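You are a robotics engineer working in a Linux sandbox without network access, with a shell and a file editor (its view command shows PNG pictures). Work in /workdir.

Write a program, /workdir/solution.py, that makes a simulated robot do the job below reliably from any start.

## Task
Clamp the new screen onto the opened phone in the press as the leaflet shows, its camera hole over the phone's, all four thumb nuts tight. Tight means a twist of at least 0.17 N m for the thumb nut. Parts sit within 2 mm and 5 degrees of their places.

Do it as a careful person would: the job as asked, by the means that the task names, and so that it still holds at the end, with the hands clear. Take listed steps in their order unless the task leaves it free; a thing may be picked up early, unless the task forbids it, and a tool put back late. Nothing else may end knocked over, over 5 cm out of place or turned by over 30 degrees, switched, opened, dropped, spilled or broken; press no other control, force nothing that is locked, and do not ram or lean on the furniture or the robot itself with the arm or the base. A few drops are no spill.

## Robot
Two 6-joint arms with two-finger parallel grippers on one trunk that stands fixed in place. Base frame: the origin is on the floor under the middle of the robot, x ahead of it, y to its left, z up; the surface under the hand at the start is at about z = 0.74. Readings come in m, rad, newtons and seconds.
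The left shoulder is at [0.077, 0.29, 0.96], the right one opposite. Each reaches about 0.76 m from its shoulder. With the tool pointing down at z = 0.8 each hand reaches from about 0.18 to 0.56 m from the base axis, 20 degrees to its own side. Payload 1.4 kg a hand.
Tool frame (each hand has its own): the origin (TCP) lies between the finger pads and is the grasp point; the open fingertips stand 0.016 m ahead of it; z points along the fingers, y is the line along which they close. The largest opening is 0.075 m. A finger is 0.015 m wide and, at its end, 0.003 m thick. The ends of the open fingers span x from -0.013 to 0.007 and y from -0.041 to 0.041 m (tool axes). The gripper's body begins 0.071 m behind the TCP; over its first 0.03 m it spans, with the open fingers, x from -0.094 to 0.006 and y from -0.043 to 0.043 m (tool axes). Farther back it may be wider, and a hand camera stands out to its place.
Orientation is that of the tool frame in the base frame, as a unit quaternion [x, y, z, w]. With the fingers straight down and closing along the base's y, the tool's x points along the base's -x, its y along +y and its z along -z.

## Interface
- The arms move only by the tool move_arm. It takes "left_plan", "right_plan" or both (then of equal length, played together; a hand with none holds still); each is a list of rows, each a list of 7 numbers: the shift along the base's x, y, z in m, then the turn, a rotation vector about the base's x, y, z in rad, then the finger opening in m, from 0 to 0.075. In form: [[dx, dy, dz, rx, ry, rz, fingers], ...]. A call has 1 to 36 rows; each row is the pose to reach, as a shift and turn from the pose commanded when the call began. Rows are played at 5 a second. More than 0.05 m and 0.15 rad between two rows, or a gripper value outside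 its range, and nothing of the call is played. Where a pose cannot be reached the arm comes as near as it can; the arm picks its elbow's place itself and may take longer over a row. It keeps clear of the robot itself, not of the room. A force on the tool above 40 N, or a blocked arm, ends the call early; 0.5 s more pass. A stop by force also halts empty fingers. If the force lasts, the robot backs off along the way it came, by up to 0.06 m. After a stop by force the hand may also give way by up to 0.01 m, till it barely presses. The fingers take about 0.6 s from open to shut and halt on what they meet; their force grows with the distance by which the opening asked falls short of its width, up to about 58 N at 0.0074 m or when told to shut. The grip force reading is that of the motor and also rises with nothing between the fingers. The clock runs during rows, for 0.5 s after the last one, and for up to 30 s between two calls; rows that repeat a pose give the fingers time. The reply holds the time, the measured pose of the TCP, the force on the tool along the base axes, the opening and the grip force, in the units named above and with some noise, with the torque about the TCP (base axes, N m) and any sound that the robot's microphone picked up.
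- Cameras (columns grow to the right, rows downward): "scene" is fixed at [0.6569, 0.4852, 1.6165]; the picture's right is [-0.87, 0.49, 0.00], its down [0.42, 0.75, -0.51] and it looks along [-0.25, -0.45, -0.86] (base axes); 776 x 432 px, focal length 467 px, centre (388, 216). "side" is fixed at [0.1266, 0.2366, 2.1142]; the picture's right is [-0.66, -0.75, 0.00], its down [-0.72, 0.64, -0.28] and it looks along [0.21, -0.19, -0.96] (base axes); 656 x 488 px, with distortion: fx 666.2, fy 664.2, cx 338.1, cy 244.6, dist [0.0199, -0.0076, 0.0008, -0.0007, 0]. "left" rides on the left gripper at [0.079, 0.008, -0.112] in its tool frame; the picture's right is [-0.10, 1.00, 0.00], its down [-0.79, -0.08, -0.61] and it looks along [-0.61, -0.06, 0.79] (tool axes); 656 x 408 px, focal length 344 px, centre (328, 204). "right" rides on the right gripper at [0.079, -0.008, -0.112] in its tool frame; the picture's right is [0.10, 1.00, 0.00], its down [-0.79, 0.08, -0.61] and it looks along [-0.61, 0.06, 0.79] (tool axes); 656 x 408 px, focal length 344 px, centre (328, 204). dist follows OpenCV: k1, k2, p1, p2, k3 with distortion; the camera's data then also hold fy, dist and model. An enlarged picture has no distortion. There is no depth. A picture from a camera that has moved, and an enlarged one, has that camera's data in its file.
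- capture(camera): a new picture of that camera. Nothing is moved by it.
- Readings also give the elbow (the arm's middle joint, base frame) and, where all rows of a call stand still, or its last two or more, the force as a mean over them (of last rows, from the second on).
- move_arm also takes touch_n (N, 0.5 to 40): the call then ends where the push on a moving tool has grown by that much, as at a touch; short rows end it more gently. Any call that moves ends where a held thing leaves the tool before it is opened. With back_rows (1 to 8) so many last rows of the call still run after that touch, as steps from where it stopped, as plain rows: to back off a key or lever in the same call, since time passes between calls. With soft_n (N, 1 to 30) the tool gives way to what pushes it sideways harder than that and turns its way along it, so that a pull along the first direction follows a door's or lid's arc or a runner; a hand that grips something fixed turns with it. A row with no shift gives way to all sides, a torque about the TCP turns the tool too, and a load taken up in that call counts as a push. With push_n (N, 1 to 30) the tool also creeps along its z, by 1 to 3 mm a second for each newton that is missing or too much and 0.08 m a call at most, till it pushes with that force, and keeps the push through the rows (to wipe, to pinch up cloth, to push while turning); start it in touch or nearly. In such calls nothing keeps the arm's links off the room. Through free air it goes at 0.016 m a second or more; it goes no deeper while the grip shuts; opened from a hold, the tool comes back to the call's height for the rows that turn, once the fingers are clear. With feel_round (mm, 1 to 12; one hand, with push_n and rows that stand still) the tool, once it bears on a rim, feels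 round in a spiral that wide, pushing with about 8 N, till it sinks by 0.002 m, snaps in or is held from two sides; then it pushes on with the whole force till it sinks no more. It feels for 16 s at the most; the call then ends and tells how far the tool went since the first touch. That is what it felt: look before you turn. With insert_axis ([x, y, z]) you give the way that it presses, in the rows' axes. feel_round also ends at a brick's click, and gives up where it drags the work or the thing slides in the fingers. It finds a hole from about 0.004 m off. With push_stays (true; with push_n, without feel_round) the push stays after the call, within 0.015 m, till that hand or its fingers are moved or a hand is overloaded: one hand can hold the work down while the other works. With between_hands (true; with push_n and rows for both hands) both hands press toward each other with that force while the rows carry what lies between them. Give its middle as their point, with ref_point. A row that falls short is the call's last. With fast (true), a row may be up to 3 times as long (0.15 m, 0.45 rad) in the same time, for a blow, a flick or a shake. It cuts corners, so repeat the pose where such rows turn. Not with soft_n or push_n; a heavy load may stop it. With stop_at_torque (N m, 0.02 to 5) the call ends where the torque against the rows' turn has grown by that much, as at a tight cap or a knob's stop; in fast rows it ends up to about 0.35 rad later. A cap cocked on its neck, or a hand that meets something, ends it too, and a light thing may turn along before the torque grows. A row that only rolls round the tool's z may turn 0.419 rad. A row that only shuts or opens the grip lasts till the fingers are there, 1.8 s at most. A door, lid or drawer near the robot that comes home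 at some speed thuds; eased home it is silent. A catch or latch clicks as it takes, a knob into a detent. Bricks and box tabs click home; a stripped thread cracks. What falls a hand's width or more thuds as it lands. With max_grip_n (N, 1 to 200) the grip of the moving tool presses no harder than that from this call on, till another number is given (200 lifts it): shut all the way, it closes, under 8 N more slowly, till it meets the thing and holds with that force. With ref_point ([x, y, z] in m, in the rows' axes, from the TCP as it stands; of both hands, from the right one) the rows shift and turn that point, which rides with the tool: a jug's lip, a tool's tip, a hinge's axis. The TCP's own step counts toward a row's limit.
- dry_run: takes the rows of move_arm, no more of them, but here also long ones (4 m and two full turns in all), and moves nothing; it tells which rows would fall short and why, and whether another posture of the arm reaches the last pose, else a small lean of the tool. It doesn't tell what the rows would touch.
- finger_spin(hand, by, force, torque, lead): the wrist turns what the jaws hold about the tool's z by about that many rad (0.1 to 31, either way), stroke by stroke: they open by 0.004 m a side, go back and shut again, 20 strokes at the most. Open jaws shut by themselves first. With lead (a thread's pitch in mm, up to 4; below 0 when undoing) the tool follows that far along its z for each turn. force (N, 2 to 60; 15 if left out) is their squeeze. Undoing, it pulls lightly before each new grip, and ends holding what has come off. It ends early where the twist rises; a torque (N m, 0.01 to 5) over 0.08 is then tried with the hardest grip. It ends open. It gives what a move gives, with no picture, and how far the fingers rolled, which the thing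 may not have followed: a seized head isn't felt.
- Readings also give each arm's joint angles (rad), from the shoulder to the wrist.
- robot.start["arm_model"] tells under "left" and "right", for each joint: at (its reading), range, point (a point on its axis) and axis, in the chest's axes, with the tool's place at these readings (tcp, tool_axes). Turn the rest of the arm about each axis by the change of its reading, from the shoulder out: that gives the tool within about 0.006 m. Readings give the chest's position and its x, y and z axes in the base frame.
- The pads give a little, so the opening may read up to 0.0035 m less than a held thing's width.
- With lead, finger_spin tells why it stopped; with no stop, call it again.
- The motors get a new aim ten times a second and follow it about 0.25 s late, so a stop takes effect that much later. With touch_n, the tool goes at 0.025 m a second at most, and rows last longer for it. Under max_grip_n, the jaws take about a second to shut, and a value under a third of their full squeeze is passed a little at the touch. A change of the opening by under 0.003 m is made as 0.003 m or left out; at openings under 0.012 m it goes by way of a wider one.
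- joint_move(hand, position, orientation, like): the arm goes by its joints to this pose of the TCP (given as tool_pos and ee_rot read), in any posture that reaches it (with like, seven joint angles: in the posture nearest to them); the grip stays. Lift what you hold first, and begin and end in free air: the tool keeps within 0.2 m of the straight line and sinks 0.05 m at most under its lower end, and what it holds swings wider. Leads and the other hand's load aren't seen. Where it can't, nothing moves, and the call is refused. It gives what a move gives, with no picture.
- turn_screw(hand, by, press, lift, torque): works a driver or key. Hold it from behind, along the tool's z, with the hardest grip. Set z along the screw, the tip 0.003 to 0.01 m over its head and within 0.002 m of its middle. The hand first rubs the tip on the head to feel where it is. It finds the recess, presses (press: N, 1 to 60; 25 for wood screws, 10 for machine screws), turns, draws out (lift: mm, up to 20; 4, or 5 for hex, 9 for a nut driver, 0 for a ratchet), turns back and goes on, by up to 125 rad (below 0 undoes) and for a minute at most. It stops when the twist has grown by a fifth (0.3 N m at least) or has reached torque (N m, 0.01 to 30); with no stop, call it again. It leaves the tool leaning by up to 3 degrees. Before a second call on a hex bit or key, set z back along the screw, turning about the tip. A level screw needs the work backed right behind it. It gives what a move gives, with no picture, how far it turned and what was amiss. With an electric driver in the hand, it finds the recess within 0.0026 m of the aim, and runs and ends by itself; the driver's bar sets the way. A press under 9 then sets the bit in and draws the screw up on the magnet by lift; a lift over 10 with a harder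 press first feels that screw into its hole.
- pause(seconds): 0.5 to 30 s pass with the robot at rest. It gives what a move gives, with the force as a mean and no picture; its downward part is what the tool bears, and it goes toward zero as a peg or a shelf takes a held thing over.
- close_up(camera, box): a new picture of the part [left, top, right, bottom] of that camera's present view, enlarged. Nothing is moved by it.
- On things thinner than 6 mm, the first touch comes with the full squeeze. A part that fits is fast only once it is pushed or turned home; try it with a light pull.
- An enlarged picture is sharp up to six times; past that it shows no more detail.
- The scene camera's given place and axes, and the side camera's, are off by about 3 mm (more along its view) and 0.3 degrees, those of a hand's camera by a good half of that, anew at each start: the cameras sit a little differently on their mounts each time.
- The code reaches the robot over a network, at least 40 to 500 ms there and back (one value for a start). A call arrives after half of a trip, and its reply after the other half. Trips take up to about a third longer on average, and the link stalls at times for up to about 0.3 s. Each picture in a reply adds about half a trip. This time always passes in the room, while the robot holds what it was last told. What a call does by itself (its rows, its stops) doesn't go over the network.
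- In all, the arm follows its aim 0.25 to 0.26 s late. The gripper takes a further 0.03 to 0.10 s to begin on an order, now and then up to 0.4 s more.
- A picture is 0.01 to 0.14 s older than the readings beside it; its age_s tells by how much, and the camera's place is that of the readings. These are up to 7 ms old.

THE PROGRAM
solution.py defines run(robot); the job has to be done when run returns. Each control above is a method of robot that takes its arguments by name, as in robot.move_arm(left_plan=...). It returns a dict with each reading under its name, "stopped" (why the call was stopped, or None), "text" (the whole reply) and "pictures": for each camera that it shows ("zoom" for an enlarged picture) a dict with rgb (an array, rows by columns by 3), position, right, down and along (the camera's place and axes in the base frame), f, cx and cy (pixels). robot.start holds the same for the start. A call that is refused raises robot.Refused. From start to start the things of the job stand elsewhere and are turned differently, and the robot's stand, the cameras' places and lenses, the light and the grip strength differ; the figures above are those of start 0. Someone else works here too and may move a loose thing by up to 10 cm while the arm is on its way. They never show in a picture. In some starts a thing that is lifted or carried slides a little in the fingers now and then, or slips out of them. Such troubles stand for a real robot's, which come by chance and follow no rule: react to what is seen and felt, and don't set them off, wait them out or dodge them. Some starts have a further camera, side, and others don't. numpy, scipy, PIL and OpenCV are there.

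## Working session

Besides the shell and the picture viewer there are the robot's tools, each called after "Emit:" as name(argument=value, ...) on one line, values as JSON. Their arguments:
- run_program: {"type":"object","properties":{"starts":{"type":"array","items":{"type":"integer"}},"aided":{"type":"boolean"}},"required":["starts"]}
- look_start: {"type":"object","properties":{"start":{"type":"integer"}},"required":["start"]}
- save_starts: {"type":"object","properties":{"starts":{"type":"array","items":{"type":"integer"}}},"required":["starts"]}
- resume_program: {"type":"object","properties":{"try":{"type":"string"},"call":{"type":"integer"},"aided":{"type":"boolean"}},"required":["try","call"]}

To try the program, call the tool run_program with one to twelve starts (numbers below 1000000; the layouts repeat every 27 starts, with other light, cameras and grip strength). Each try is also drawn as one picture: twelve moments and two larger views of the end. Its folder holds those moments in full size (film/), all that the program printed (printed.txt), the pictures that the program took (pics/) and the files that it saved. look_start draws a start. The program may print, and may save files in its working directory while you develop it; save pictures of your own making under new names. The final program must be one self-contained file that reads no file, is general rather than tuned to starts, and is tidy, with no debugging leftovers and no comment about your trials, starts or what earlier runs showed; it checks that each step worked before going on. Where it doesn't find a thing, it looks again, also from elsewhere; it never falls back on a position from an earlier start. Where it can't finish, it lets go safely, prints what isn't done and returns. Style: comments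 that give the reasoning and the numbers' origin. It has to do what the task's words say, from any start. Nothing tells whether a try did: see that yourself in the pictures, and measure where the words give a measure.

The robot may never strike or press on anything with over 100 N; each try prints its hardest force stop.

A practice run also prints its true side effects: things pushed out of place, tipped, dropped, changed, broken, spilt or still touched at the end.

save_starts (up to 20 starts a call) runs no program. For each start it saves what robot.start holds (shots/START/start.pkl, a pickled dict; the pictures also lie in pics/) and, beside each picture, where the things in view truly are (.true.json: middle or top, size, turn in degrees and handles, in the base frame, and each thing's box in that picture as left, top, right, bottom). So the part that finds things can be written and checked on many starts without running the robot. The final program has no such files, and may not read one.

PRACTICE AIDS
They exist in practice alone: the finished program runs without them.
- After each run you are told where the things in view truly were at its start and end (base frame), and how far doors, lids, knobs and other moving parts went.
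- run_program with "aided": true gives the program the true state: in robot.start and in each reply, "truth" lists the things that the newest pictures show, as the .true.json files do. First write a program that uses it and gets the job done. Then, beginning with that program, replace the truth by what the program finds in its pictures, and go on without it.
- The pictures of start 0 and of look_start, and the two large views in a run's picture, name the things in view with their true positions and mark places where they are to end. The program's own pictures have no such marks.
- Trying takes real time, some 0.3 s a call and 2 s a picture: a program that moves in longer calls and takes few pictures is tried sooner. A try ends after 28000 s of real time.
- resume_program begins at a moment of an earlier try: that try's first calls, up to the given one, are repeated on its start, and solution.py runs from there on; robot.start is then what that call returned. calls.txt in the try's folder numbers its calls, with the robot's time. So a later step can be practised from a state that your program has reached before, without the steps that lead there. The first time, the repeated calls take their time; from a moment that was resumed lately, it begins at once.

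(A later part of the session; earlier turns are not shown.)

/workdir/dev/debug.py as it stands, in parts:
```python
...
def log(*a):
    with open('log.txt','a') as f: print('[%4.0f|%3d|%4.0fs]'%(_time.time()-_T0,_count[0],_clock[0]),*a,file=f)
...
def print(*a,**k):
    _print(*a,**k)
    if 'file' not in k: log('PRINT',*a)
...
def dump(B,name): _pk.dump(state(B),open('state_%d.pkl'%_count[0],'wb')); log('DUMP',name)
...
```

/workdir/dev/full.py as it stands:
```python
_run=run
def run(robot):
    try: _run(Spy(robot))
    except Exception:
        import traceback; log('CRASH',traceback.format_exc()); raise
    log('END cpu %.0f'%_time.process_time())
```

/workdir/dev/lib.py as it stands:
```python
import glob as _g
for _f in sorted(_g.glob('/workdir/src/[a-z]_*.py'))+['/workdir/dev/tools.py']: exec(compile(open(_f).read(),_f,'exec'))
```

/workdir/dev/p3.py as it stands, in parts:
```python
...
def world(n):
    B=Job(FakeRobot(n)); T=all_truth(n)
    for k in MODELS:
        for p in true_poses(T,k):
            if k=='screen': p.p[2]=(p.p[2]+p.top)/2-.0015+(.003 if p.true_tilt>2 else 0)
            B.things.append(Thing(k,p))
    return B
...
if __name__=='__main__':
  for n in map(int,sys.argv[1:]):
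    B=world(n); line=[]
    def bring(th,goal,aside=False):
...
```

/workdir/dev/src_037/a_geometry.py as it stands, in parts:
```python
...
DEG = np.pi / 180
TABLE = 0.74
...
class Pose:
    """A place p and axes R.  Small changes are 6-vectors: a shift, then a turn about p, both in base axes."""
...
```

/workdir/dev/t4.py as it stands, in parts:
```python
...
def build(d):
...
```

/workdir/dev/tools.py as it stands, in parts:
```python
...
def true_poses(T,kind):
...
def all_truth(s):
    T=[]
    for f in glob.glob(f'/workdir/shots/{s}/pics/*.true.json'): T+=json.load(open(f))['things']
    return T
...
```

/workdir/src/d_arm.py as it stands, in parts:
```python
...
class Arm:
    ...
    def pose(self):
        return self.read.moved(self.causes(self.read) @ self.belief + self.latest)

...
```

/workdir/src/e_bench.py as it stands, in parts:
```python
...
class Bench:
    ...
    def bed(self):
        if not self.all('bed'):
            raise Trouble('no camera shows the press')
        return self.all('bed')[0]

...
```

```bash
cd /workdir; (python3 dev/pres3.py 0 > dev/o0.txt 2>&1 &  python3 dev/pres3.py 1 > dev/o1.txt 2>&1; wait); cat dev/o0.txt dev/o1.txt; cat dev/tools.py; python3 - <<'E'
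exec(open('/workdir/dev/lib.py').read())
for n in range(20):
    T=all_truth(n)
    print(n,*['%s (%.2f %.2f %4.0f)'%(k[:6],p.p[0],p.p[1],p.yaw/DEG) for k in ('bed','parts tray','phone tray','pad','phone','screen') for p in true_poses(T,k)])
E
```

```text
0 cam -0.9 bed 0.88/1.47 (0.33/0.51) par 0.97/1.48 (0.97/1.48) pho 0.97/1.40 (0.73/1.14) scr 0.99/1.83 (0.78/1.37) pho 0.83/1.53 (0.77/1.34) pad 0.98/1.60 (0.98/1.55) pla 0.95/1.59 (0.95/1.44) nut 0.95/1.62
11 cam -6.9 bed 0.99/1.63 par 0.97/1.68 (0.49/0.88) pho 0.97/1.59 scr 0.99/1.88 (0.83/1.53) pho 0.99/1.90 (0.99/1.81) pad 0.98/1.69 (0.98/1.62) pla 0.96/1.78 (0.96/1.69) nut 0.88/1.55
13 cam -1.7 bed 0.99/1.70 !!par 0.97/1.69 (0.49/0.89) pho 0.96/1.63 scr 0.99/1.87 (0.85/1.51) pho 0.99/1.89 (0.99/1.81) pad 0.98/1.67 (0.98/1.58) pla 0.95/1.75 (0.95/1.67) nut 0.91/1.61
15 cam -4.8 bed 0.99/1.65 par 0.97/1.65 (0.60/1.00) pho 0.97/1.63 scr 0.93/1.72 (0.74/1.32) pho 0.97/1.85 (0.97/1.77) pad 0.98/1.68 (0.98/1.60) pla 0.96/1.79 (0.96/1.71) nut 0.89/1.56
4 cam 4.3 bed 0.99/1.67 par 0.97/1.68 (0.49/0.88) pho 0.97/1.63 scr 0.99/1.85 (0.85/1.50) pho 0.99/1.86 (0.99/1.77) pad 0.98/1.67 (0.98/1.58) pla 0.95/1.75 (0.95/1.67) nut 0.96/1.60
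8 cam -0.3 bed 0.99/1.74 par 0.97/1.74 (0.50/0.90) pho 0.97/1.67 scr 0.99/1.85 (0.83/1.45) pho 0.98/1.88 (0.70/1.27) pad 0.98/1.67 (0.98/1.60) pla 0.95/1.79 (0.95/1.71) nut 0.94/1.66
10 cam 4.8 bed 0.98/1.64 par 0.97/1.59 (0.52/0.89) pho 0.97/1.50 (0.73/1.18) scr 0.99/1.87 (0.83/1.43) pho 0.99/1.87 (0.87/1.53) pad 0.98/1.67 (0.98/1.59) pla 0.95/1.72 (0.95/1.65) nut 0.88/1.58
12 cam 8.1 bed 0.99/1.53 par 0.97/1.62 (0.49/0.89) pho 0.98/1.54 scr 0.99/1.85 (0.73/1.27) pho 0.99/1.89 (0.93/1.65) pad 0.98/1.70 (0.98/1.63) pla 0.96/1.78 (0.96/1.70) nut 0.89/1.54
14 cam 9.2 bed 0.95/1.47 (0.33/0.58) par 0.97/1.53 (0.52/0.84) pho 0.97/1.43 (0.74/1.14) scr 0.99/1.82 (0.85/1.42) pho 0.99/1.87 (0.99/1.79) pad 0.98/1.62 (0.98/1.55) pla 0.96/1.86 (0.96/1.78) nut 0.94/1.69
3 cam -0.3 bed 0.95/1.67 par 0.96/1.59 (0.50/0.89) pho 0.98/1.72 scr 0.99/1.88 (0.84/1.47) pho 0.99/1.88 (0.82/1.55) pad 0.98/1.73 (0.98/1.64) pla 0.96/1.80 (0.96/1.72) nut 0.88/1.50
6 cam -3.8 bed 0.99/1.71 !!par 0.97/1.68 (0.72/1.04) pho 0.98/1.66 scr 0.99/1.82 (0.85/1.44) pho 0.98/1.85 (0.76/1.39) pad 0.98/1.70 (0.98/1.62) pla 0.96/1.79 (0.96/1.71) nut 0.90/1.57
9 cam -9.5 bed 0.95/1.46 (0.39/0.67) par 0.97/1.53 (0.49/0.85) pho 0.97/1.57 scr 0.99/1.84 (0.80/1.40) pho 0.99/1.88 (0.99/1.80) pad 0.98/1.65 (0.98/1.55) pla 0.96/1.86 (0.96/1.78) nut 0.94/1.68
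import json,pickle,time,glob
np.set_printoptions(precision=2,suppress=True,linewidth=200)
def draw(outlines, scale=1, width=2):
    T = []
    for o in outlines:
        im = cv2.resize(o.view.rgb[..., ::-1].astype(np.uint8), None, fx=scale, fy=scale, interpolation=cv2.INTER_CUBIC)
        gap, like = o.match(width); px=o.view.project(o.points())[0]
        for p, l in zip(px, like):
            cv2.circle(im, tuple(int(v) for v in np.round(((p + .5) * scale - .5) * 16)), 12, (0, int(255 * min(1, 1.5 * l)), int(255 * max(0, 1 - 1.5 * l))), -1, cv2.LINE_AA, 4)
        T.append(im)
    return T
def grid(T, cols=2, out='/workdir/dev/m.png'):
    h, w = max(t.shape[0] for t in T), max(t.shape[1] for t in T)
    T = [cv2.copyMakeBorder(t, 0, h - t.shape[0], 0, w - t.shape[1], cv2.BORDER_CONSTANT) for t in T]
    while len(T) % cols: T.append(T[0] * 0)
    cv2.imwrite(out, np.vstack([np.hstack(T[i:i + cols]) for i in range(0, len(T), cols)]))
def load(path):
    d = json.load(open(path[:-4] + '.json')); d['rgb'] = cv2.imread(path)[..., ::-1]; return d
NAMES={'bed':'press bed','pad':'press pad','plate':'press plate','phone':'opened phone','screen':'rimmed','nut':'nut'}
def true_poses(T,kind):
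    out=[]
    for t in T:
        k=[k for k,n in NAMES.items() if n in t['name']]
        if 'tray' in t['name']: k=['parts tray' if t['size'][1]>.21 else 'phone tray']
        if k==[kind]:
            p=flat(*t['centre'][:2],t['foot_top_z'][0],(t['yaw']+90)*DEG); p.true_tilt=t['tilt']; p.top=t['foot_top_z'][1]
            if all(np.linalg.norm(p.p-o.p)>.01 for o in out): out.append(p)
    return out
def all_truth(s):
    T=[]
    for f in glob.glob(f'/workdir/shots/{s}/pics/*.true.json'): T+=json.load(open(f))['things']
    return T
def pic(run,n):
    calls=[int(l.split()[0]) for l in open(run+'/calls.txt') if l.split()[-1] in('capture','close_up')]
    files=sorted((f for f in glob.glob(run+'/pics/*.png') if '/000_' not in f),key=lambda f:int(f.split('/')[-1].split('_')[0]))
    return load(files[len(files)-len(calls)+calls.index(n)])
0 bed (0.51 0.09    0) parts  (0.50 -0.12   -5) phone  (0.53 0.30    6) pad (0.52 -0.19   -5) phone (0.54 0.25    6) screen (0.53 0.26  -85)
1 bed (0.51 -0.06    0) parts  (0.49 -0.26    0) phone  (0.53 0.16   -6) pad (0.51 -0.33    0) phone (0.53 0.11   -6) screen (0.48 0.20   66)
2 bed (0.51 -0.06    0) parts  (0.51 -0.27    0) phone  (0.46 0.17   -6) pad (0.54 -0.34    0) phone (0.45 0.12   -6) screen (0.51 0.23 -115)
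3 bed (0.51 -0.06    0) parts  (0.51 -0.27    0) phone  (0.51 0.17   18) pad (0.54 -0.34    0) phone (0.53 0.13   18) screen (0.48 0.16  114)
4 bed (0.51 0.04    0) parts  (0.49 -0.17    6) phone  (0.48 0.24   -3) pad (0.53 -0.24    6) phone (0.48 0.20   -3) screen (0.45 0.25  -69)
5 bed (0.56 0.04    0) parts  (0.54 -0.17   -3) phone  (0.57 0.24    1) pad (0.56 -0.25   -3) phone (0.57 0.20    1) screen (0.61 0.32   21)
6 bed (0.56 -0.01    0) phone  (0.53 0.22    6) pad (0.58 -0.28    2) phone (0.54 0.17    6) screen (0.51 0.19  127)
7 bed (0.51 -0.01    0) parts  (0.49 -0.21   -3) phone  (0.52 0.21    5) pad (0.51 -0.28   -3) phone (0.52 0.17    5) screen (0.47 0.18  -40)
8 bed (0.56 0.09    0) parts  (0.56 -0.13    9) phone  (0.55 0.34    5) pad (0.59 -0.20    9) phone (0.56 0.29    5) screen (0.59 0.27   39)
9 bed (0.56 -0.01    0) parts  (0.54 -0.21   -1) phone  (0.59 0.22    0) pad (0.57 -0.28   -1) phone (0.59 0.17    0) screen (0.57 0.26  -45)
10 bed (0.51 -0.11    0) parts  (0.51 -0.32    0) phone  (0.52 0.10    0) pad (0.54 -0.39    0) phone (0.52 0.06    0) screen (0.46 0.10  103)
11 bed (0.56 -0.06    0) parts  (0.54 -0.26    1) phone  (0.57 0.15   -2) pad (0.57 -0.33    1) phone (0.57 0.11   -2) screen (0.59 0.22  -11)
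12 bed (0.56 0.04    0) parts  (0.55 -0.17   -7) phone  (0.55 0.27  -26) pad (0.57 -0.24   -7) phone (0.53 0.23  -26) screen (0.58 0.29   80)
13 bed (0.61 0.04    0) phone  (0.59 0.27  -12) pad (0.61 -0.24    1) phone (0.59 0.23  -12) screen (0.54 0.33 -147)
14 bed (0.56 -0.01    0) parts  (0.56 -0.22   -2) phone  (0.53 0.23   -6) pad (0.58 -0.29   -2) phone (0.53 0.18   -6) screen (0.49 0.24   38)
15 bed (0.51 0.04    0) parts  (0.51 -0.17    2) phone  (0.47 0.25   -1) pad (0.53 -0.24    2) phone (0.44 0.18   -3) screen (0.50 0.27   76)
16 bed (0.51 -0.01    0) parts  (0.50 -0.22    1) phone  (0.52 0.24   -8) pad (0.53 -0.29    1) phone (0.51 0.20   -8) screen (0.53 0.24  -26)
17 bed (0.56 -0.01    0) parts  (0.55 -0.22    1) phone  (0.52 0.24   17) pad (0.58 -0.29    1) phone (0.53 0.20   17) screen (0.52 0.25    5)
18 bed (0.56 -0.11    0) phone  (0.54 0.12    6) pad (0.58 -0.39   12) phone (0.54 0.08    6) screen (0.51 0.09 -166)
19 bed (0.51 0.04    0) parts  (0.51 -0.17   -9) phone  (0.46 0.27    1) pad (0.52 -0.25   -9) phone (0.46 0.22    1) screen (0.48 0.25   48)
```

```bash
cd /workdir; cat > dev/p4.py <<'E'
src=open('/workdir/dev/p3.py').read()
src=src.replace("for n in map(int,sys.argv[1:]):\n    B=world(n); line=[]","""for a in sys.argv[1:]:
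    n,bx,by=map(float,a.split(',')); n=int(n); B=world(n); line=[]
    d=np.r_[bx,by,TABLE]-B.bed.pose.p; d[2]=0
    for t in B.things: t.pose=Pose(t.pose.p+d,t.pose.R); t.seat=t.seat and t.pose""")
exec(src)
E
(python3 dev/p4.py 13,.61,-.11 13,.61,-.06 13,.61,-.01 13,.61,.09 12,.61,-.01 18,.61,-.11 0,.46,-.11 0,.46,.09 > dev/o0.txt 2>&1 & python3 dev/p4.py 5,.61,-.11 5,.61,-.01 8,.61,.09 11,.61,-.06 9,.61,.04 19,.46,-.01 5,.56,.14 18,.56,-.16 > dev/o1.txt 2>&1; wait); cat dev/o0.txt dev/o1.txt
```

```text
13 (0.61 -0.11) pad r32/0 c0.1,0.2 | scr l16/-0 c0.2,0.0 | pho l28/-12 c0.2,0.0>r28/-12 c0.0,0.3 | scr r28/-12 c0.0,0.4 | pla r32/-12 c0.1,0.2 | nut r40/0 c0.0,1.0 | nut r24/0 c0.0,0.1 | nut r36/0 c0.0,0.4 | nut r28/0 c0.0,0.2 | r48:56..-16 | r28:88..-56 | r44:56..-32 | r36:80..-32
13 (0.61 -0.06) pad r36/0 c0.0,0.3 | scr l16/-0 c0.1,0.0 | pho l24/-12 c0.2,0.0>r32/-12 c0.0,0.4 | scr r32/-12 c0.0,0.5 | pla r32/-12 c0.1,0.6 | nut r44/0 c0.0,1.3 | nut r24/0 c0.0,0.2 | nut r40/0 c0.0,0.3 | nut r32/0 c0.0,0.3 | r48:48..0 | r32:88..-48 | r44:56..-24 | r40:80..-24
13 (0.61 -0.01) pad r32/-36 c0.0,1.2 | scr l16/-0 c0.1,0.0 | pho l36/-36 c0.0,0.7 | scr r36/-12 c0.0,0.9 | pla r40/-12 c0.0,0.4 | nut l44/0 c0.1,0.5 | nut r28/0 c0.0,0.2 | nut r40/0 c0.0,1.0 | nut r36/0 c0.0,0.5 | l48:8..-56 | r36:80..-32 | r48:56..-16 | l40:32..-88
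13 (0.61 0.09) pad r24/-12 c0.2,0.0>l32/0 c0.0,0.3 | scr l16/-0 c0.1,0.1 | pho l32/-12 c0.0,0.2 | scr l32/-12 c0.0,0.2 | pla r32/-12 c0.3,0.0>l32/-12 c0.0,0.3 | nut l36/0 c0.1,0.5 | nut l32/0 c0.3,0.2 | nut l44/0 c0.2,0.5 | nut r16/0 c0.0,0.0>l24/0 c0.0,0.2 | l44:24..-56 | l40:32..-88 | l48:8..-56 | l32:56..-88
12 (0.61 -0.01) pad r32/-36 c0.0,1.2 | scr FAIL | pho l36/-36 c0.0,0.7 | scr r40/-12 c0.4,0.4 | pla r40/-12 c0.1,0.4 | nut l44/0 c0.3,0.5 | nut r28/0 c0.0,0.2 | nut r40/0 c0.0,1.0 | nut r36/0 c0.0,0.5 | l48:8..-56 | r32:80..-32 | r48:56..-16 | l40:32..-88
18 (0.61 -0.11) pad r32/0 c0.2,0.2 | scr l24/-0 c0.2,0.0 | pho r40/-36 c0.6,0.2 | scr r28/-12 c0.0,0.4 | pla r32/-12 c0.1,0.2 | nut r40/0 c0.0,1.0 | nut r24/0 c0.0,0.1 | nut r36/0 c0.0,0.4 | nut r28/0 c0.0,0.2 | r48:56..-16 | r28:88..-56 | r44:56..-32 | r36:80..-32
0 (0.46 -0.11) pad r12/0 c0.2,0.0 | scr l16/0 c0.1,0.0 | pho r24/-12 c0.2,0.0 | scr r12/0 c0.0,0.0 | pla r16/0 c0.0,0.0 | nut r20/0 c0.0,0.1 | nut r4/0 c0.0,0.0 | nut r16/0 c0.0,0.1 | nut r12/0 c0.0,0.0 | r16:112..-48 | r8:104..-56 | r12:96..-64 | r8:128..-32
0 (0.46 0.09) pad r28/0 c0.2,0.4 | scr l4/0 c0.0,0.0 | pho l16/0 c0.0,0.0 | scr l12/0 c0.0,0.1 | pla l28/-12 c0.3,0.0 | nut l16/0 c0.0,0.1 | nut l20/0 c0.1,0.0 | nut l24/0 c0.1,0.1 | nut l28/0 c0.3,0.0 | l12:64..-96 | l8:56..-104 | l20:48..-112 | l8:64..-96
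5 (0.61 -0.11) pad r32/0 c0.3,0.2 | scr l36/-24 c0.5,0.0 | pho r40/-36 c1.1,0.2 | scr r28/-12 c0.0,0.4 | pla r32/-12 c0.1,0.2 | nut r40/0 c0.0,1.0 | nut r24/0 c0.0,0.1 | nut r36/0 c0.0,0.4 | nut r28/0 c0.0,0.2 | r48:56..-16 | r28:88..-56 | r44:56..-32 | r36:80..-32
5 (0.61 -0.01) pad r32/-36 c0.2,1.2 | scr l32/-12 c0.5,0.0 | pho l36/-36 c0.0,0.7 | scr r36/-12 c0.0,0.9 | pla r40/-12 c0.0,0.4 | nut l44/0 c0.2,0.5 | nut r28/0 c0.0,0.2 | nut r40/0 c0.0,1.0 | nut r36/0 c0.0,0.5 | l48:8..-56 | r36:80..-32 | r48:56..-16 | l40:32..-88
8 (0.61 0.09) pad r28/-12 c0.4,0.0>l32/0 c0.0,0.4 | scr l32/-12 c0.4,0.0 | pho l32/-12 c0.0,0.2 | scr l32/-12 c0.0,0.2 | pla r32/-12 c0.4,0.0>l32/-12 c0.0,0.3 | nut l36/0 c0.1,0.5 | nut r36/0 c0.0,0.5 | nut l48/0 c0.5,0.2 | nut r16/0 c0.1,0.0>l24/0 c0.0,0.2 | l44:24..-56 | l40:32..-88 | l48:8..-56 | l32:56..-88
11 (0.61 -0.06) pad r36/0 c0.1,0.3 | scr l28/-12 c0.3,0.0 | pho l44/-36 c0.0,0.8 | scr r32/-12 c0.0,0.5 | pla r32/-12 c0.1,0.6 | nut r44/0 c0.0,1.3 | nut r24/0 c0.0,0.2 | nut r40/0 c0.0,0.3 | nut r32/0 c0.0,0.3 | r48:48..0 | r32:88..-48 | r44:56..-24 | r40:80..-24
9 (0.61 0.04) pad r24/-12 c0.2,0.0>l36/0 c0.0,0.5 | scr l28/-12 c0.3,0.0 | pho l32/-12 c0.1,0.7 | scr l36/-12 c0.0,0.3 | pla r44/-12 c0.0,1.2 | nut l40/0 c0.1,0.5 | nut r32/0 c0.0,0.3 | nut r44/0 c0.0,1.3 | nut r16/0 c0.0,0.0>l28/0 c0.0,0.2 | l44:16..-56 | r40:80..-24 | r48:48..0 | l36:40..-88
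19 (0.46 -0.01) pad r16/0 c0.0,0.1 | scr l8/0 c0.0,0.0 | pho l20/0 c0.0,0.1 | scr r16/0 c0.0,0.1 | pla r20/0 c0.0,0.1 | nut l24/0 c0.2,0.1 | nut r12/0 c0.0,0.0 | nut r20/0 c0.0,0.1 | nut r20/0 c0.0,0.1 | l20:48..-112 | r8:128..-32 | r16:112..-48 | l8:56..-104
5 (0.56 0.14) pad r20/0 c0.4,0.0>l20/0 c0.0,0.2 | scr l24/-12 c0.3,0.0 | pho l24/0 c0.1,0.1 | scr l20/0 c0.0,0.2 | pla l36/-12 c0.5,0.0 | nut l28/0 c0.0,0.2 | nut l24/0 c0.1,0.1 | nut l32/0 c0.1,0.3 | nut l32/0 c0.4,0.0 | l32:48..-72 | l16:56..-104 | l40:32..-72 | l12:64..-96
18 (0.56 -0.16) pad r24/-12 c0.1,0.1 | scr l20/-0 c0.2,0.0 | pho r28/-12 c0.4,0.0 | scr r20/0 c0.0,0.2 | pla r24/0 c0.1,0.1 | nut r28/0 c0.0,0.4 | nut r16/0 c0.0,0.1 | nut r24/0 c0.0,0.3 | nut r20/0 c0.0,0.1 | r36:72..-32 | r12:88..-72 | r36:72..-56 | r12:104..-56
```

```bash
cd /workdir; ls runs | sed 's/.*start//' | sort -n | uniq -c | tr '\n' ' '; echo; grep -n "log(\|dump(\|before = " src/*.py | cut -c1-110
```

```text
     18 0       1 1       3 2       2 3       2 4      11 5       2 6      10 7       2 8       2 9       3 10       2 11       2 12       4 13       2 14       2 15       1 16       2 18       1 27 
src/c_vision.py:154:        log = np.log(colour + 12)           # the offset keeps the grain in black from cou
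src/c_vision.py:236:        self.log, self.scale, self.border = np.log(cv2.GaussianBlur(small, (0, 0), .6) + 1
src/d_arm.py:173:        before = self.yielding * (push is not None)
src/g_job.py:75:        log('  over', d6(arm.pose.minus(thing.pose @ grasp)))
src/g_job.py:90:        log('  closed', mm([arm.width]), d6(arm.pose.minus(tool)), arm.force)
src/g_job.py:99:        log('  grip', d6(arm.grip.inv().minus(grasp)))
src/g_job.py:125:        log('  hover', d6(arm.load.pose.minus(pose)))
src/g_job.py:168:                log('  rub', d6((arm.pose @ arm.grip).minus(top)), arm.force)
src/g_job.py:190:            log('  end', d6(thing.pose.minus(stop.pose)), mm(corners), arm.force, tr(thing.ki
src/g_job.py:198:        log('  placed', d6(thing.pose.minus(stop.pose)))
src/g_job.py:204:            log('plan', thing.kind, describe((arm, grasp, start, end, final)))
src/g_job.py:232:        log('strokes', self.arm.hand, 'lean %.0f' % (np.arccos(-self.grasp.R[2, 2]) / DEG), d
src/g_job.py:246:        log('  gauge', mm(self.nut.pose.p - self.nut.seat.p), mm([self.nut.seat.p[2] - TABLE]
src/g_job.py:267:            before = arm.pose
src/g_job.py:271:            log('  MISSED', mm([arm.width]), d6(before.minus(self.tool(self.first))), d6(arm.
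src/g_job.py:281:        before = arm.pose.minus(self.tool(self.first))
src/g_job.py:284:        if not brisk or not whole or self.strokes % 6 == 1: log('  stroke %.0f' % (angle / DE
src/h_job.py:50:                    log('scout', self.missing())
src/h_job.py:61:        log('stock', *['%s %s' % (t.kind, pp(t.pose)) for t in self.things if not t.seat and '
src/h_job.py:112:        log('tight', k, 'after %.0f' % (total / DEG), [(t['yaw'], t['foot_top_z'][0]) for t i
src/h_job.py:126:                log('STEP', words)
src/h_job.py:129:                dump(self, words.replace(' ', '_'))
src/h_job.py:131:                log('TROUBLE')
```

```bash
cd /workdir; python3 - <<'E'
import re
for f in ('src/g_job.py','src/h_job.py'):
    out=[]
    for l in open(f).read().split('\n'):
        s=l.strip()
        if (s.startswith(('log(','dump(','before = arm.pose','if not brisk or not whole')) ) and not s.endswith('#dev'): l+='  #dev'
        out.append(l)
    open(f,'w').write('\n'.join(out))
E
cat > dev/build.sh <<'E'
#!/bin/bash
# build.sh [experiment.py]: with an argument, a development build with hooks
cd /workdir
cat src/[a-z]_*.py | grep -v '#dev$' > dev/clean.py
if [ -z "$1" ]; then cp dev/clean.py solution.py; else cat src/[a-z]_*.py dev/debug.py "$1" > solution.py; fi
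python3 -m py_compile solution.py dev/clean.py
E
dev/build.sh dev/full.py; python3 -m pyflakes dev/clean.py 2>&1 | head; wc dev/clean.py; cp -r src dev/src_041
```

```text
python3.13: No module named pyflakes
 1591 10939 84888 dev/clean.py
```

Emit:
run_program(starts=[35,40,28,29,30,34,36,38,43,45], aided=true)

```text
start 35: the program ran to its end; ended at 1868 s after 1135 calls; force stops 0; side effects: none; picture: runs/041_start35/film.png
truly, at the start (base frame, m): red press pad middle [0.594, -0.198, 0.748], turned -81.0 degrees; gold opened phone middle [0.556, 0.295, 0.748], turned -85.0 degrees; white-rimmed screen middle [0.587, 0.273, 0.754], turned -51.0 degrees; clear press plate middle [0.577, -0.091, 0.762], turned -81.0 degrees; thumb nut middle [0.468, -0.066, 0.751], turned -81.0 degrees; thumb nut middle [0.476, -0.117, 0.751], turned -81.0 degrees; thumb nut middle [0.484, -0.169, 0.751], turned -81.0 degrees; thumb nut middle [0.492, -0.22, 0.751], turned -81.0 degrees; blue parts tray middle [0.558, -0.131, 0.745], turned -81.0 degrees; screen press bed middle [0.56, 0.09, 0.769], turned -90.0 degrees; blue parts tray middle [0.552, 0.341, 0.745], turned -85.0 degrees
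truly, at the end (base frame, m): red press pad middle [0.559, 0.09, 0.758], turned 89.0 degrees; gold opened phone middle [0.559, 0.09, 0.766], turned -91.0 degrees; white-rimmed screen middle [0.559, 0.09, 0.772], turned -91.0 degrees; clear press plate middle [0.559, 0.09, 0.792], turned 89.0 degrees; thumb nut middle [0.602, 0.14, 0.793], turned -138.0 degrees; thumb nut middle [0.517, 0.04, 0.793], turned -119.0 degrees; thumb nut middle [0.601, 0.04, 0.793], turned -140.0 degrees; thumb nut middle [0.518, 0.14, 0.793], turned -105.0 degrees; blue parts tray middle [0.552, 0.341, 0.745], turned -86.0 degrees
Trouble in setting on nut 2: the right arm stopped: stopped in row 6 (right hand): the held thing left the tool; the commanded pose is now the measured one.
The screen is clamped on and all four nuts are tight.

start 40: the program ran to its end; ended at 2117 s after 1352 calls; force stops 0; side effects: none; picture: runs/041_start40/film.png
truly, at the start (base frame, m): red press pad middle [0.611, -0.236, 0.748], turned -89.0 degrees; gold opened phone middle [0.585, 0.225, 0.748], turned -102.0 degrees; white-rimmed screen middle [0.541, 0.328, 0.752], turned 123.0 degrees; clear press plate middle [0.61, -0.128, 0.762], turned -89.0 degrees; thumb nut middle [0.505, -0.087, 0.751], turned -89.0 degrees; thumb nut middle [0.506, -0.139, 0.751], turned -89.0 degrees; thumb nut middle [0.506, -0.191, 0.751], turned -89.0 degrees; thumb nut middle [0.507, -0.243, 0.751], turned -89.0 degrees; screen press bed middle [0.61, 0.04, 0.769], turned -90.0 degrees; blue parts tray middle [0.595, 0.27, 0.745], turned -102.0 degrees
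truly, at the end (base frame, m): red press pad middle [0.609, 0.041, 0.758], turned 90.0 degrees; gold opened phone middle [0.609, 0.041, 0.766], turned -90.0 degrees; white-rimmed screen middle [0.61, 0.041, 0.772], turned -89.0 degrees; clear press plate middle [0.609, 0.04, 0.792], turned -91.0 degrees; thumb nut middle [0.568, -0.01, 0.793], turned -176.0 degrees; thumb nut middle [0.652, -0.009, 0.793], turned 172.0 degrees; thumb nut middle [0.651, 0.091, 0.793], turned -132.0 degrees; thumb nut middle [0.567, 0.09, 0.793], turned -70.0 degrees
Trouble in laying in the pad: the left camera does not show the pad where it was.
The screen is clamped on and all four nuts are tight.

start 28: the program ran to its end; ended at 698 s after 820 calls; force stops 0; side effects: none; picture: runs/041_start28/film.png
truly, at the start (base frame, m): red press pad middle [0.513, -0.33, 0.748], turned -90.0 degrees; gold opened phone middle [0.525, 0.112, 0.748], turned -96.0 degrees; white-rimmed screen middle [0.476, 0.198, 0.753], turned -24.0 degrees; clear press plate middle [0.514, -0.222, 0.762], turned -90.0 degrees; thumb nut middle [0.41, -0.179, 0.751], turned -90.0 degrees; thumb nut middle [0.41, -0.231, 0.751], turned -90.0 degrees; thumb nut middle [0.41, -0.283, 0.751], turned -90.0 degrees; thumb nut middle [0.409, -0.335, 0.751], turned -90.0 degrees; screen press bed middle [0.51, -0.06, 0.769], turned -90.0 degrees; blue parts tray middle [0.53, 0.158, 0.745], turned -96.0 degrees; blue parts tray middle [0.489, -0.257, 0.745], turned -90.0 degrees
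truly, at the end (base frame, m): red press pad middle [0.531, -0.237, 0.777], turned -90.0 degrees; gold opened phone middle [0.525, 0.112, 0.748], turned -96.0 degrees; white-rimmed screen middle [0.476, 0.198, 0.753], turned -24.0 degrees; clear press plate middle [0.514, -0.222, 0.762], turned -90.0 degrees; thumb nut middle [0.41, -0.179, 0.751], turned -90.0 degrees; thumb nut middle [0.41, -0.231, 0.751], turned -90.0 degrees; thumb nut middle [0.41, -0.283, 0.751], turned -90.0 degrees; thumb nut middle [0.409, -0.335, 0.751], turned -90.0 degrees; blue parts tray middle [0.489, -0.257, 0.745], turned -90.0 degrees
Trouble in laying in the pad: the right arm stopped: stopped in row 7 (right hand): the held thing left the tool; the commanded pose is now the measured one.
Trouble in laying in the pad: the right camera does not show the pad where it was.
Trouble in laying in the pad: the right camera does not show the pad where it was.
Trouble in laying in the pad: the right camera does not show the pad where it was.
Trouble in laying in the pad: the right camera does not show the pad where it was.
Trouble in laying in the pad: the right camera does not show the pad where it was.
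Trouble in laying in the pad: the right camera does not show the pad where it was.
Not done: laying in the pad, laying in the phone, laying in the screen, laying in the plate, setting on nut 1, setting on nut 2, setting on nut 3, setting on nut 4, running down nut 1, running down nut 2, running down nut 3, running down nut 4, tightening nut 1, tightening nut 2, tightening nut 3, tightening nut 4.

start 29: the program ran to its end; ended at 1438 s after 917 calls; force stops 0; side effects: none; picture: runs/041_start29/film.png
truly, at the start (base frame, m): red press pad middle [0.535, -0.342, 0.748], turned -90.0 degrees; gold opened phone middle [0.451, 0.125, 0.748], turned -96.0 degrees; white-rimmed screen middle [0.514, 0.229, 0.752], turned 155.0 degrees; clear press plate middle [0.535, -0.234, 0.762], turned -90.0 degrees; thumb nut middle [0.431, -0.192, 0.751], turned -90.0 degrees; thumb nut middle [0.431, -0.244, 0.751], turned -90.0 degrees; thumb nut middle [0.431, -0.296, 0.751], turned -90.0 degrees; thumb nut middle [0.431, -0.348, 0.751], turned -90.0 degrees; blue parts tray middle [0.51, -0.27, 0.745], turned -90.0 degrees; blue parts tray middle [0.455, 0.17, 0.745], turned -96.0 degrees; screen press bed middle [0.51, -0.06, 0.769], turned -90.0 degrees
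truly, at the end (base frame, m): red press pad middle [0.51, -0.06, 0.758], turned -90.0 degrees; gold opened phone middle [0.51, -0.06, 0.766], turned -90.0 degrees; white-rimmed screen middle [0.51, -0.06, 0.772], turned -90.0 degrees; clear press plate middle [0.51, -0.06, 0.792], turned -90.0 degrees; thumb nut middle [0.468, -0.01, 0.793], turned -120.0 degrees; thumb nut middle [0.552, -0.11, 0.793], turned -138.0 degrees; thumb nut middle [0.468, -0.11, 0.793], turned -100.0 degrees; thumb nut middle [0.552, -0.01, 0.793], turned -87.0 degrees; blue parts tray middle [0.51, -0.27, 0.745], turned -90.0 degrees; blue parts tray middle [0.456, 0.17, 0.745], turned -96.0 degrees
The screen is clamped on and all four nuts are tight.

start 30: the program ran to its end; ended at 1833 s after 903 calls; force stops 0; side effects: none; picture: runs/041_start30/film.png
truly, at the start (base frame, m): red press pad middle [0.535, -0.342, 0.748], turned -90.0 degrees; gold opened phone middle [0.526, 0.129, 0.748], turned -72.0 degrees; white-rimmed screen middle [0.482, 0.157, 0.754], turned 24.0 degrees; clear press plate middle [0.535, -0.234, 0.762], turned -90.0 degrees; thumb nut middle [0.431, -0.192, 0.751], turned -90.0 degrees; thumb nut middle [0.431, -0.244, 0.751], turned -90.0 degrees; thumb nut middle [0.431, -0.296, 0.751], turned -90.0 degrees; thumb nut middle [0.431, -0.348, 0.751], turned -90.0 degrees; blue parts tray middle [0.51, -0.27, 0.745], turned -90.0 degrees; screen press bed middle [0.51, -0.06, 0.769], turned -90.0 degrees; blue parts tray middle [0.512, 0.173, 0.745], turned -72.0 degrees
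truly, at the end (base frame, m): red press pad middle [0.51, -0.06, 0.758], turned -90.0 degrees; gold opened phone middle [0.51, -0.06, 0.766], turned -90.0 degrees; white-rimmed screen middle [0.51, -0.06, 0.772], turned -90.0 degrees; clear press plate middle [0.509, -0.061, 0.792], turned -90.0 degrees; thumb nut middle [0.552, -0.11, 0.793], turned -113.0 degrees; thumb nut middle [0.552, -0.01, 0.793], turned -137.0 degrees; thumb nut middle [0.468, -0.11, 0.793], turned -107.0 degrees; thumb nut middle [0.468, -0.01, 0.793], turned -91.0 degrees; blue parts tray middle [0.51, -0.27, 0.745], turned -90.0 degrees; blue parts tray middle [0.512, 0.173, 0.745], turned -72.0 degrees
Trouble in setting on nut 1: the right camera does not show the nut where it was.
The screen is clamped on and all four nuts are tight.

start 34: the program ran to its end; ended at 1585 s after 944 calls; force stops 0; side effects: none; picture: runs/041_start34/film.png
truly, at the start (base frame, m): red press pad middle [0.514, -0.283, 0.748], turned -93.0 degrees; gold opened phone middle [0.52, 0.166, 0.748], turned -85.0 degrees; white-rimmed screen middle [0.474, 0.178, 0.754], turned -130.0 degrees; clear press plate middle [0.52, -0.175, 0.762], turned -93.0 degrees; thumb nut middle [0.418, -0.128, 0.751], turned -93.0 degrees; thumb nut middle [0.416, -0.18, 0.751], turned -93.0 degrees; thumb nut middle [0.413, -0.231, 0.751], turned -93.0 degrees; thumb nut middle [0.41, -0.283, 0.751], turned -93.0 degrees; blue parts tray middle [0.493, -0.21, 0.745], turned -93.0 degrees; screen press bed middle [0.51, -0.01, 0.769], turned -90.0 degrees; blue parts tray middle [0.516, 0.212, 0.745], turned -85.0 degrees
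truly, at the end (base frame, m): red press pad middle [0.51, -0.01, 0.758], turned -90.0 degrees; gold opened phone middle [0.509, -0.01, 0.766], turned -90.0 degrees; white-rimmed screen middle [0.509, -0.01, 0.772], turned -90.0 degrees; clear press plate middle [0.509, -0.01, 0.792], turned -90.0 degrees; thumb nut middle [0.552, 0.04, 0.793], turned -148.0 degrees; thumb nut middle [0.468, -0.06, 0.793], turned -111.0 degrees; thumb nut middle [0.552, -0.06, 0.793], turned -133.0 degrees; thumb nut middle [0.468, 0.04, 0.793], turned -110.0 degrees; blue parts tray middle [0.493, -0.21, 0.745], turned -93.0 degrees; blue parts tray middle [0.516, 0.212, 0.745], turned -85.0 degrees
The screen is clamped on and all four nuts are tight.

start 36: the program ran to its end; ended at 1592 s after 976 calls; force stops 0; side effects: none; picture: runs/041_start36/film.png
truly, at the start (base frame, m): red press pad middle [0.568, -0.282, 0.748], turned -91.0 degrees; gold opened phone middle [0.588, 0.173, 0.748], turned -90.0 degrees; white-rimmed screen middle [0.567, 0.257, 0.753], turned -135.0 degrees; clear press plate middle [0.57, -0.174, 0.762], turned -91.0 degrees; thumb nut middle [0.466, -0.13, 0.751], turned -91.0 degrees; thumb nut middle [0.466, -0.182, 0.751], turned -91.0 degrees; thumb nut middle [0.465, -0.234, 0.751], turned -91.0 degrees; thumb nut middle [0.464, -0.286, 0.751], turned -91.0 degrees; blue parts tray middle [0.544, -0.209, 0.745], turned -91.0 degrees; screen press bed middle [0.56, -0.01, 0.769], turned -90.0 degrees; blue parts tray middle [0.588, 0.219, 0.745], turned -90.0 degrees
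truly, at the end (base frame, m): red press pad middle [0.56, -0.009, 0.758], turned -90.0 degrees; gold opened phone middle [0.559, -0.009, 0.766], turned -90.0 degrees; white-rimmed screen middle [0.56, -0.009, 0.772], turned -90.0 degrees; clear press plate middle [0.56, -0.01, 0.792], turned -90.0 degrees; thumb nut middle [0.602, 0.041, 0.793], turned -165.0 degrees; thumb nut middle [0.518, -0.06, 0.793], turned -80.0 degrees; thumb nut middle [0.602, -0.059, 0.793], turned -74.0 degrees; thumb nut middle [0.518, 0.04, 0.793], turned -102.0 degrees; blue parts tray middle [0.544, -0.209, 0.745], turned -91.0 degrees
The screen is clamped on and all four nuts are tight.

start 38: the program ran to its end; ended at 1521 s after 1088 calls; force stops 0; side effects: none; picture: runs/041_start38/film.png
truly, at the start (base frame, m): red press pad middle [0.567, -0.333, 0.748], turned -89.0 degrees; gold opened phone middle [0.569, 0.107, 0.748], turned -92.0 degrees; white-rimmed screen middle [0.594, 0.223, 0.752], turned -101.0 degrees; clear press plate middle [0.565, -0.225, 0.762], turned -89.0 degrees; thumb nut middle [0.461, -0.185, 0.751], turned -89.0 degrees; thumb nut middle [0.462, -0.237, 0.751], turned -89.0 degrees; thumb nut middle [0.462, -0.289, 0.751], turned -89.0 degrees; thumb nut middle [0.463, -0.341, 0.751], turned -89.0 degrees; blue parts tray middle [0.541, -0.262, 0.745], turned -89.0 degrees; screen press bed middle [0.56, -0.06, 0.769], turned -90.0 degrees; blue parts tray middle [0.57, 0.153, 0.745], turned -92.0 degrees
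truly, at the end (base frame, m): red press pad middle [0.56, -0.06, 0.758], turned -90.0 degrees; gold opened phone middle [0.56, -0.06, 0.766], turned -90.0 degrees; white-rimmed screen middle [0.56, -0.06, 0.772], turned -90.0 degrees; clear press plate middle [0.56, -0.06, 0.792], turned -90.0 degrees; thumb nut middle [0.602, -0.01, 0.793], turned -135.0 degrees; thumb nut middle [0.518, -0.11, 0.793], turned -130.0 degrees; thumb nut middle [0.602, -0.11, 0.793], turned -119.0 degrees; thumb nut middle [0.518, -0.01, 0.793], turned -95.0 degrees; blue parts tray middle [0.541, -0.261, 0.745], turned -89.0 degrees
Trouble in laying in the phone: no arm can bring the phone to its place.
Trouble in laying in the screen: the right arm stopped: stopped in row 7 (right hand): the held thing left the tool; the commanded pose is now the measured one.
The screen is clamped on and all four nuts are tight.

start 43: the program ran to its end; ended at 1403 s after 903 calls; force stops 0; side effects: none; picture: runs/041_start43/film.png
truly, at the start (base frame, m): red press pad middle [0.531, -0.292, 0.748], turned -89.0 degrees; gold opened phone middle [0.511, 0.199, 0.748], turned -98.0 degrees; white-rimmed screen middle [0.53, 0.24, 0.754], turned -116.0 degrees; clear press plate middle [0.529, -0.184, 0.762], turned -89.0 degrees; thumb nut middle [0.424, -0.144, 0.751], turned -89.0 degrees; thumb nut middle [0.425, -0.196, 0.751], turned -89.0 degrees; thumb nut middle [0.426, -0.248, 0.751], turned -89.0 degrees; thumb nut middle [0.427, -0.3, 0.751], turned -89.0 degrees; blue parts tray middle [0.504, -0.221, 0.745], turned -89.0 degrees; screen press bed middle [0.51, -0.01, 0.769], turned -90.0 degrees; blue parts tray middle [0.517, 0.244, 0.745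], turned -98.0 degrees
truly, at the end (base frame, m): red press pad middle [0.51, -0.01, 0.758], turned -90.0 degrees; gold opened phone middle [0.51, -0.01, 0.766], turned -90.0 degrees; white-rimmed screen middle [0.51, -0.01, 0.772], turned -90.0 degrees; clear press plate middle [0.509, -0.01, 0.792], turned -90.0 degrees; thumb nut middle [0.552, -0.06, 0.793], turned -131.0 degrees; thumb nut middle [0.552, 0.04, 0.793], turned -154.0 degrees; thumb nut middle [0.468, -0.06, 0.793], turned -129.0 degrees; thumb nut middle [0.468, 0.04, 0.793], turned -110.0 degrees; blue parts tray middle [0.504, -0.221, 0.745], turned -89.0 degrees; blue parts tray middle [0.517, 0.244, 0.745], turned -98.0 degrees
The screen is clamped on and all four nuts are tight.

start 45: the program ran to its end; ended at 1538 s after 988 calls; force stops 0; side effects: none; picture: runs/041_start45/film.png
truly, at the start (base frame, m): red press pad middle [0.581, -0.394, 0.748], turned -78.0 degrees; gold opened phone middle [0.543, 0.078, 0.748], turned -84.0 degrees; white-rimmed screen middle [0.506, 0.093, 0.754], turned 104.0 degrees; clear press plate middle [0.559, -0.288, 0.762], turned -78.0 degrees; thumb nut middle [0.449, -0.268, 0.751], turned -78.0 degrees; thumb nut middle [0.459, -0.319, 0.751], turned -78.0 degrees; thumb nut middle [0.47, -0.37, 0.751], turned -78.0 degrees; thumb nut middle [0.48, -0.421, 0.751], turned -78.0 degrees; blue parts tray middle [0.539, 0.124, 0.745], turned -84.0 degrees; screen press bed middle [0.56, -0.11, 0.769], turned -90.0 degrees
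truly, at the end (base frame, m): red press pad middle [0.56, -0.11, 0.758], turned -90.0 degrees; gold opened phone middle [0.56, -0.11, 0.766], turned -90.0 degrees; white-rimmed screen middle [0.56, -0.11, 0.772], turned -90.0 degrees; clear press plate middle [0.56, -0.11, 0.792], turned -90.0 degrees; thumb nut middle [0.518, -0.06, 0.793], turned -82.0 degrees; thumb nut middle [0.602, -0.16, 0.793], turned -98.0 degrees; thumb nut middle [0.602, -0.06, 0.793], turned -113.0 degrees; thumb nut middle [0.518, -0.16, 0.793], turned -85.0 degrees; blue parts tray middle [0.542, -0.328, 0.745], turned -78.0 degrees
Trouble in setting on nut 1: the right arm stopped: stopped in row 4 (right hand): the held thing left the tool; the commanded pose is now the measured one.
Trouble in setting on nut 4: the right arm stopped: stopped in row 6 (right hand): the held thing left the tool; the commanded pose is now the measured one.
The screen is clamped on and all four nuts are tight.
```

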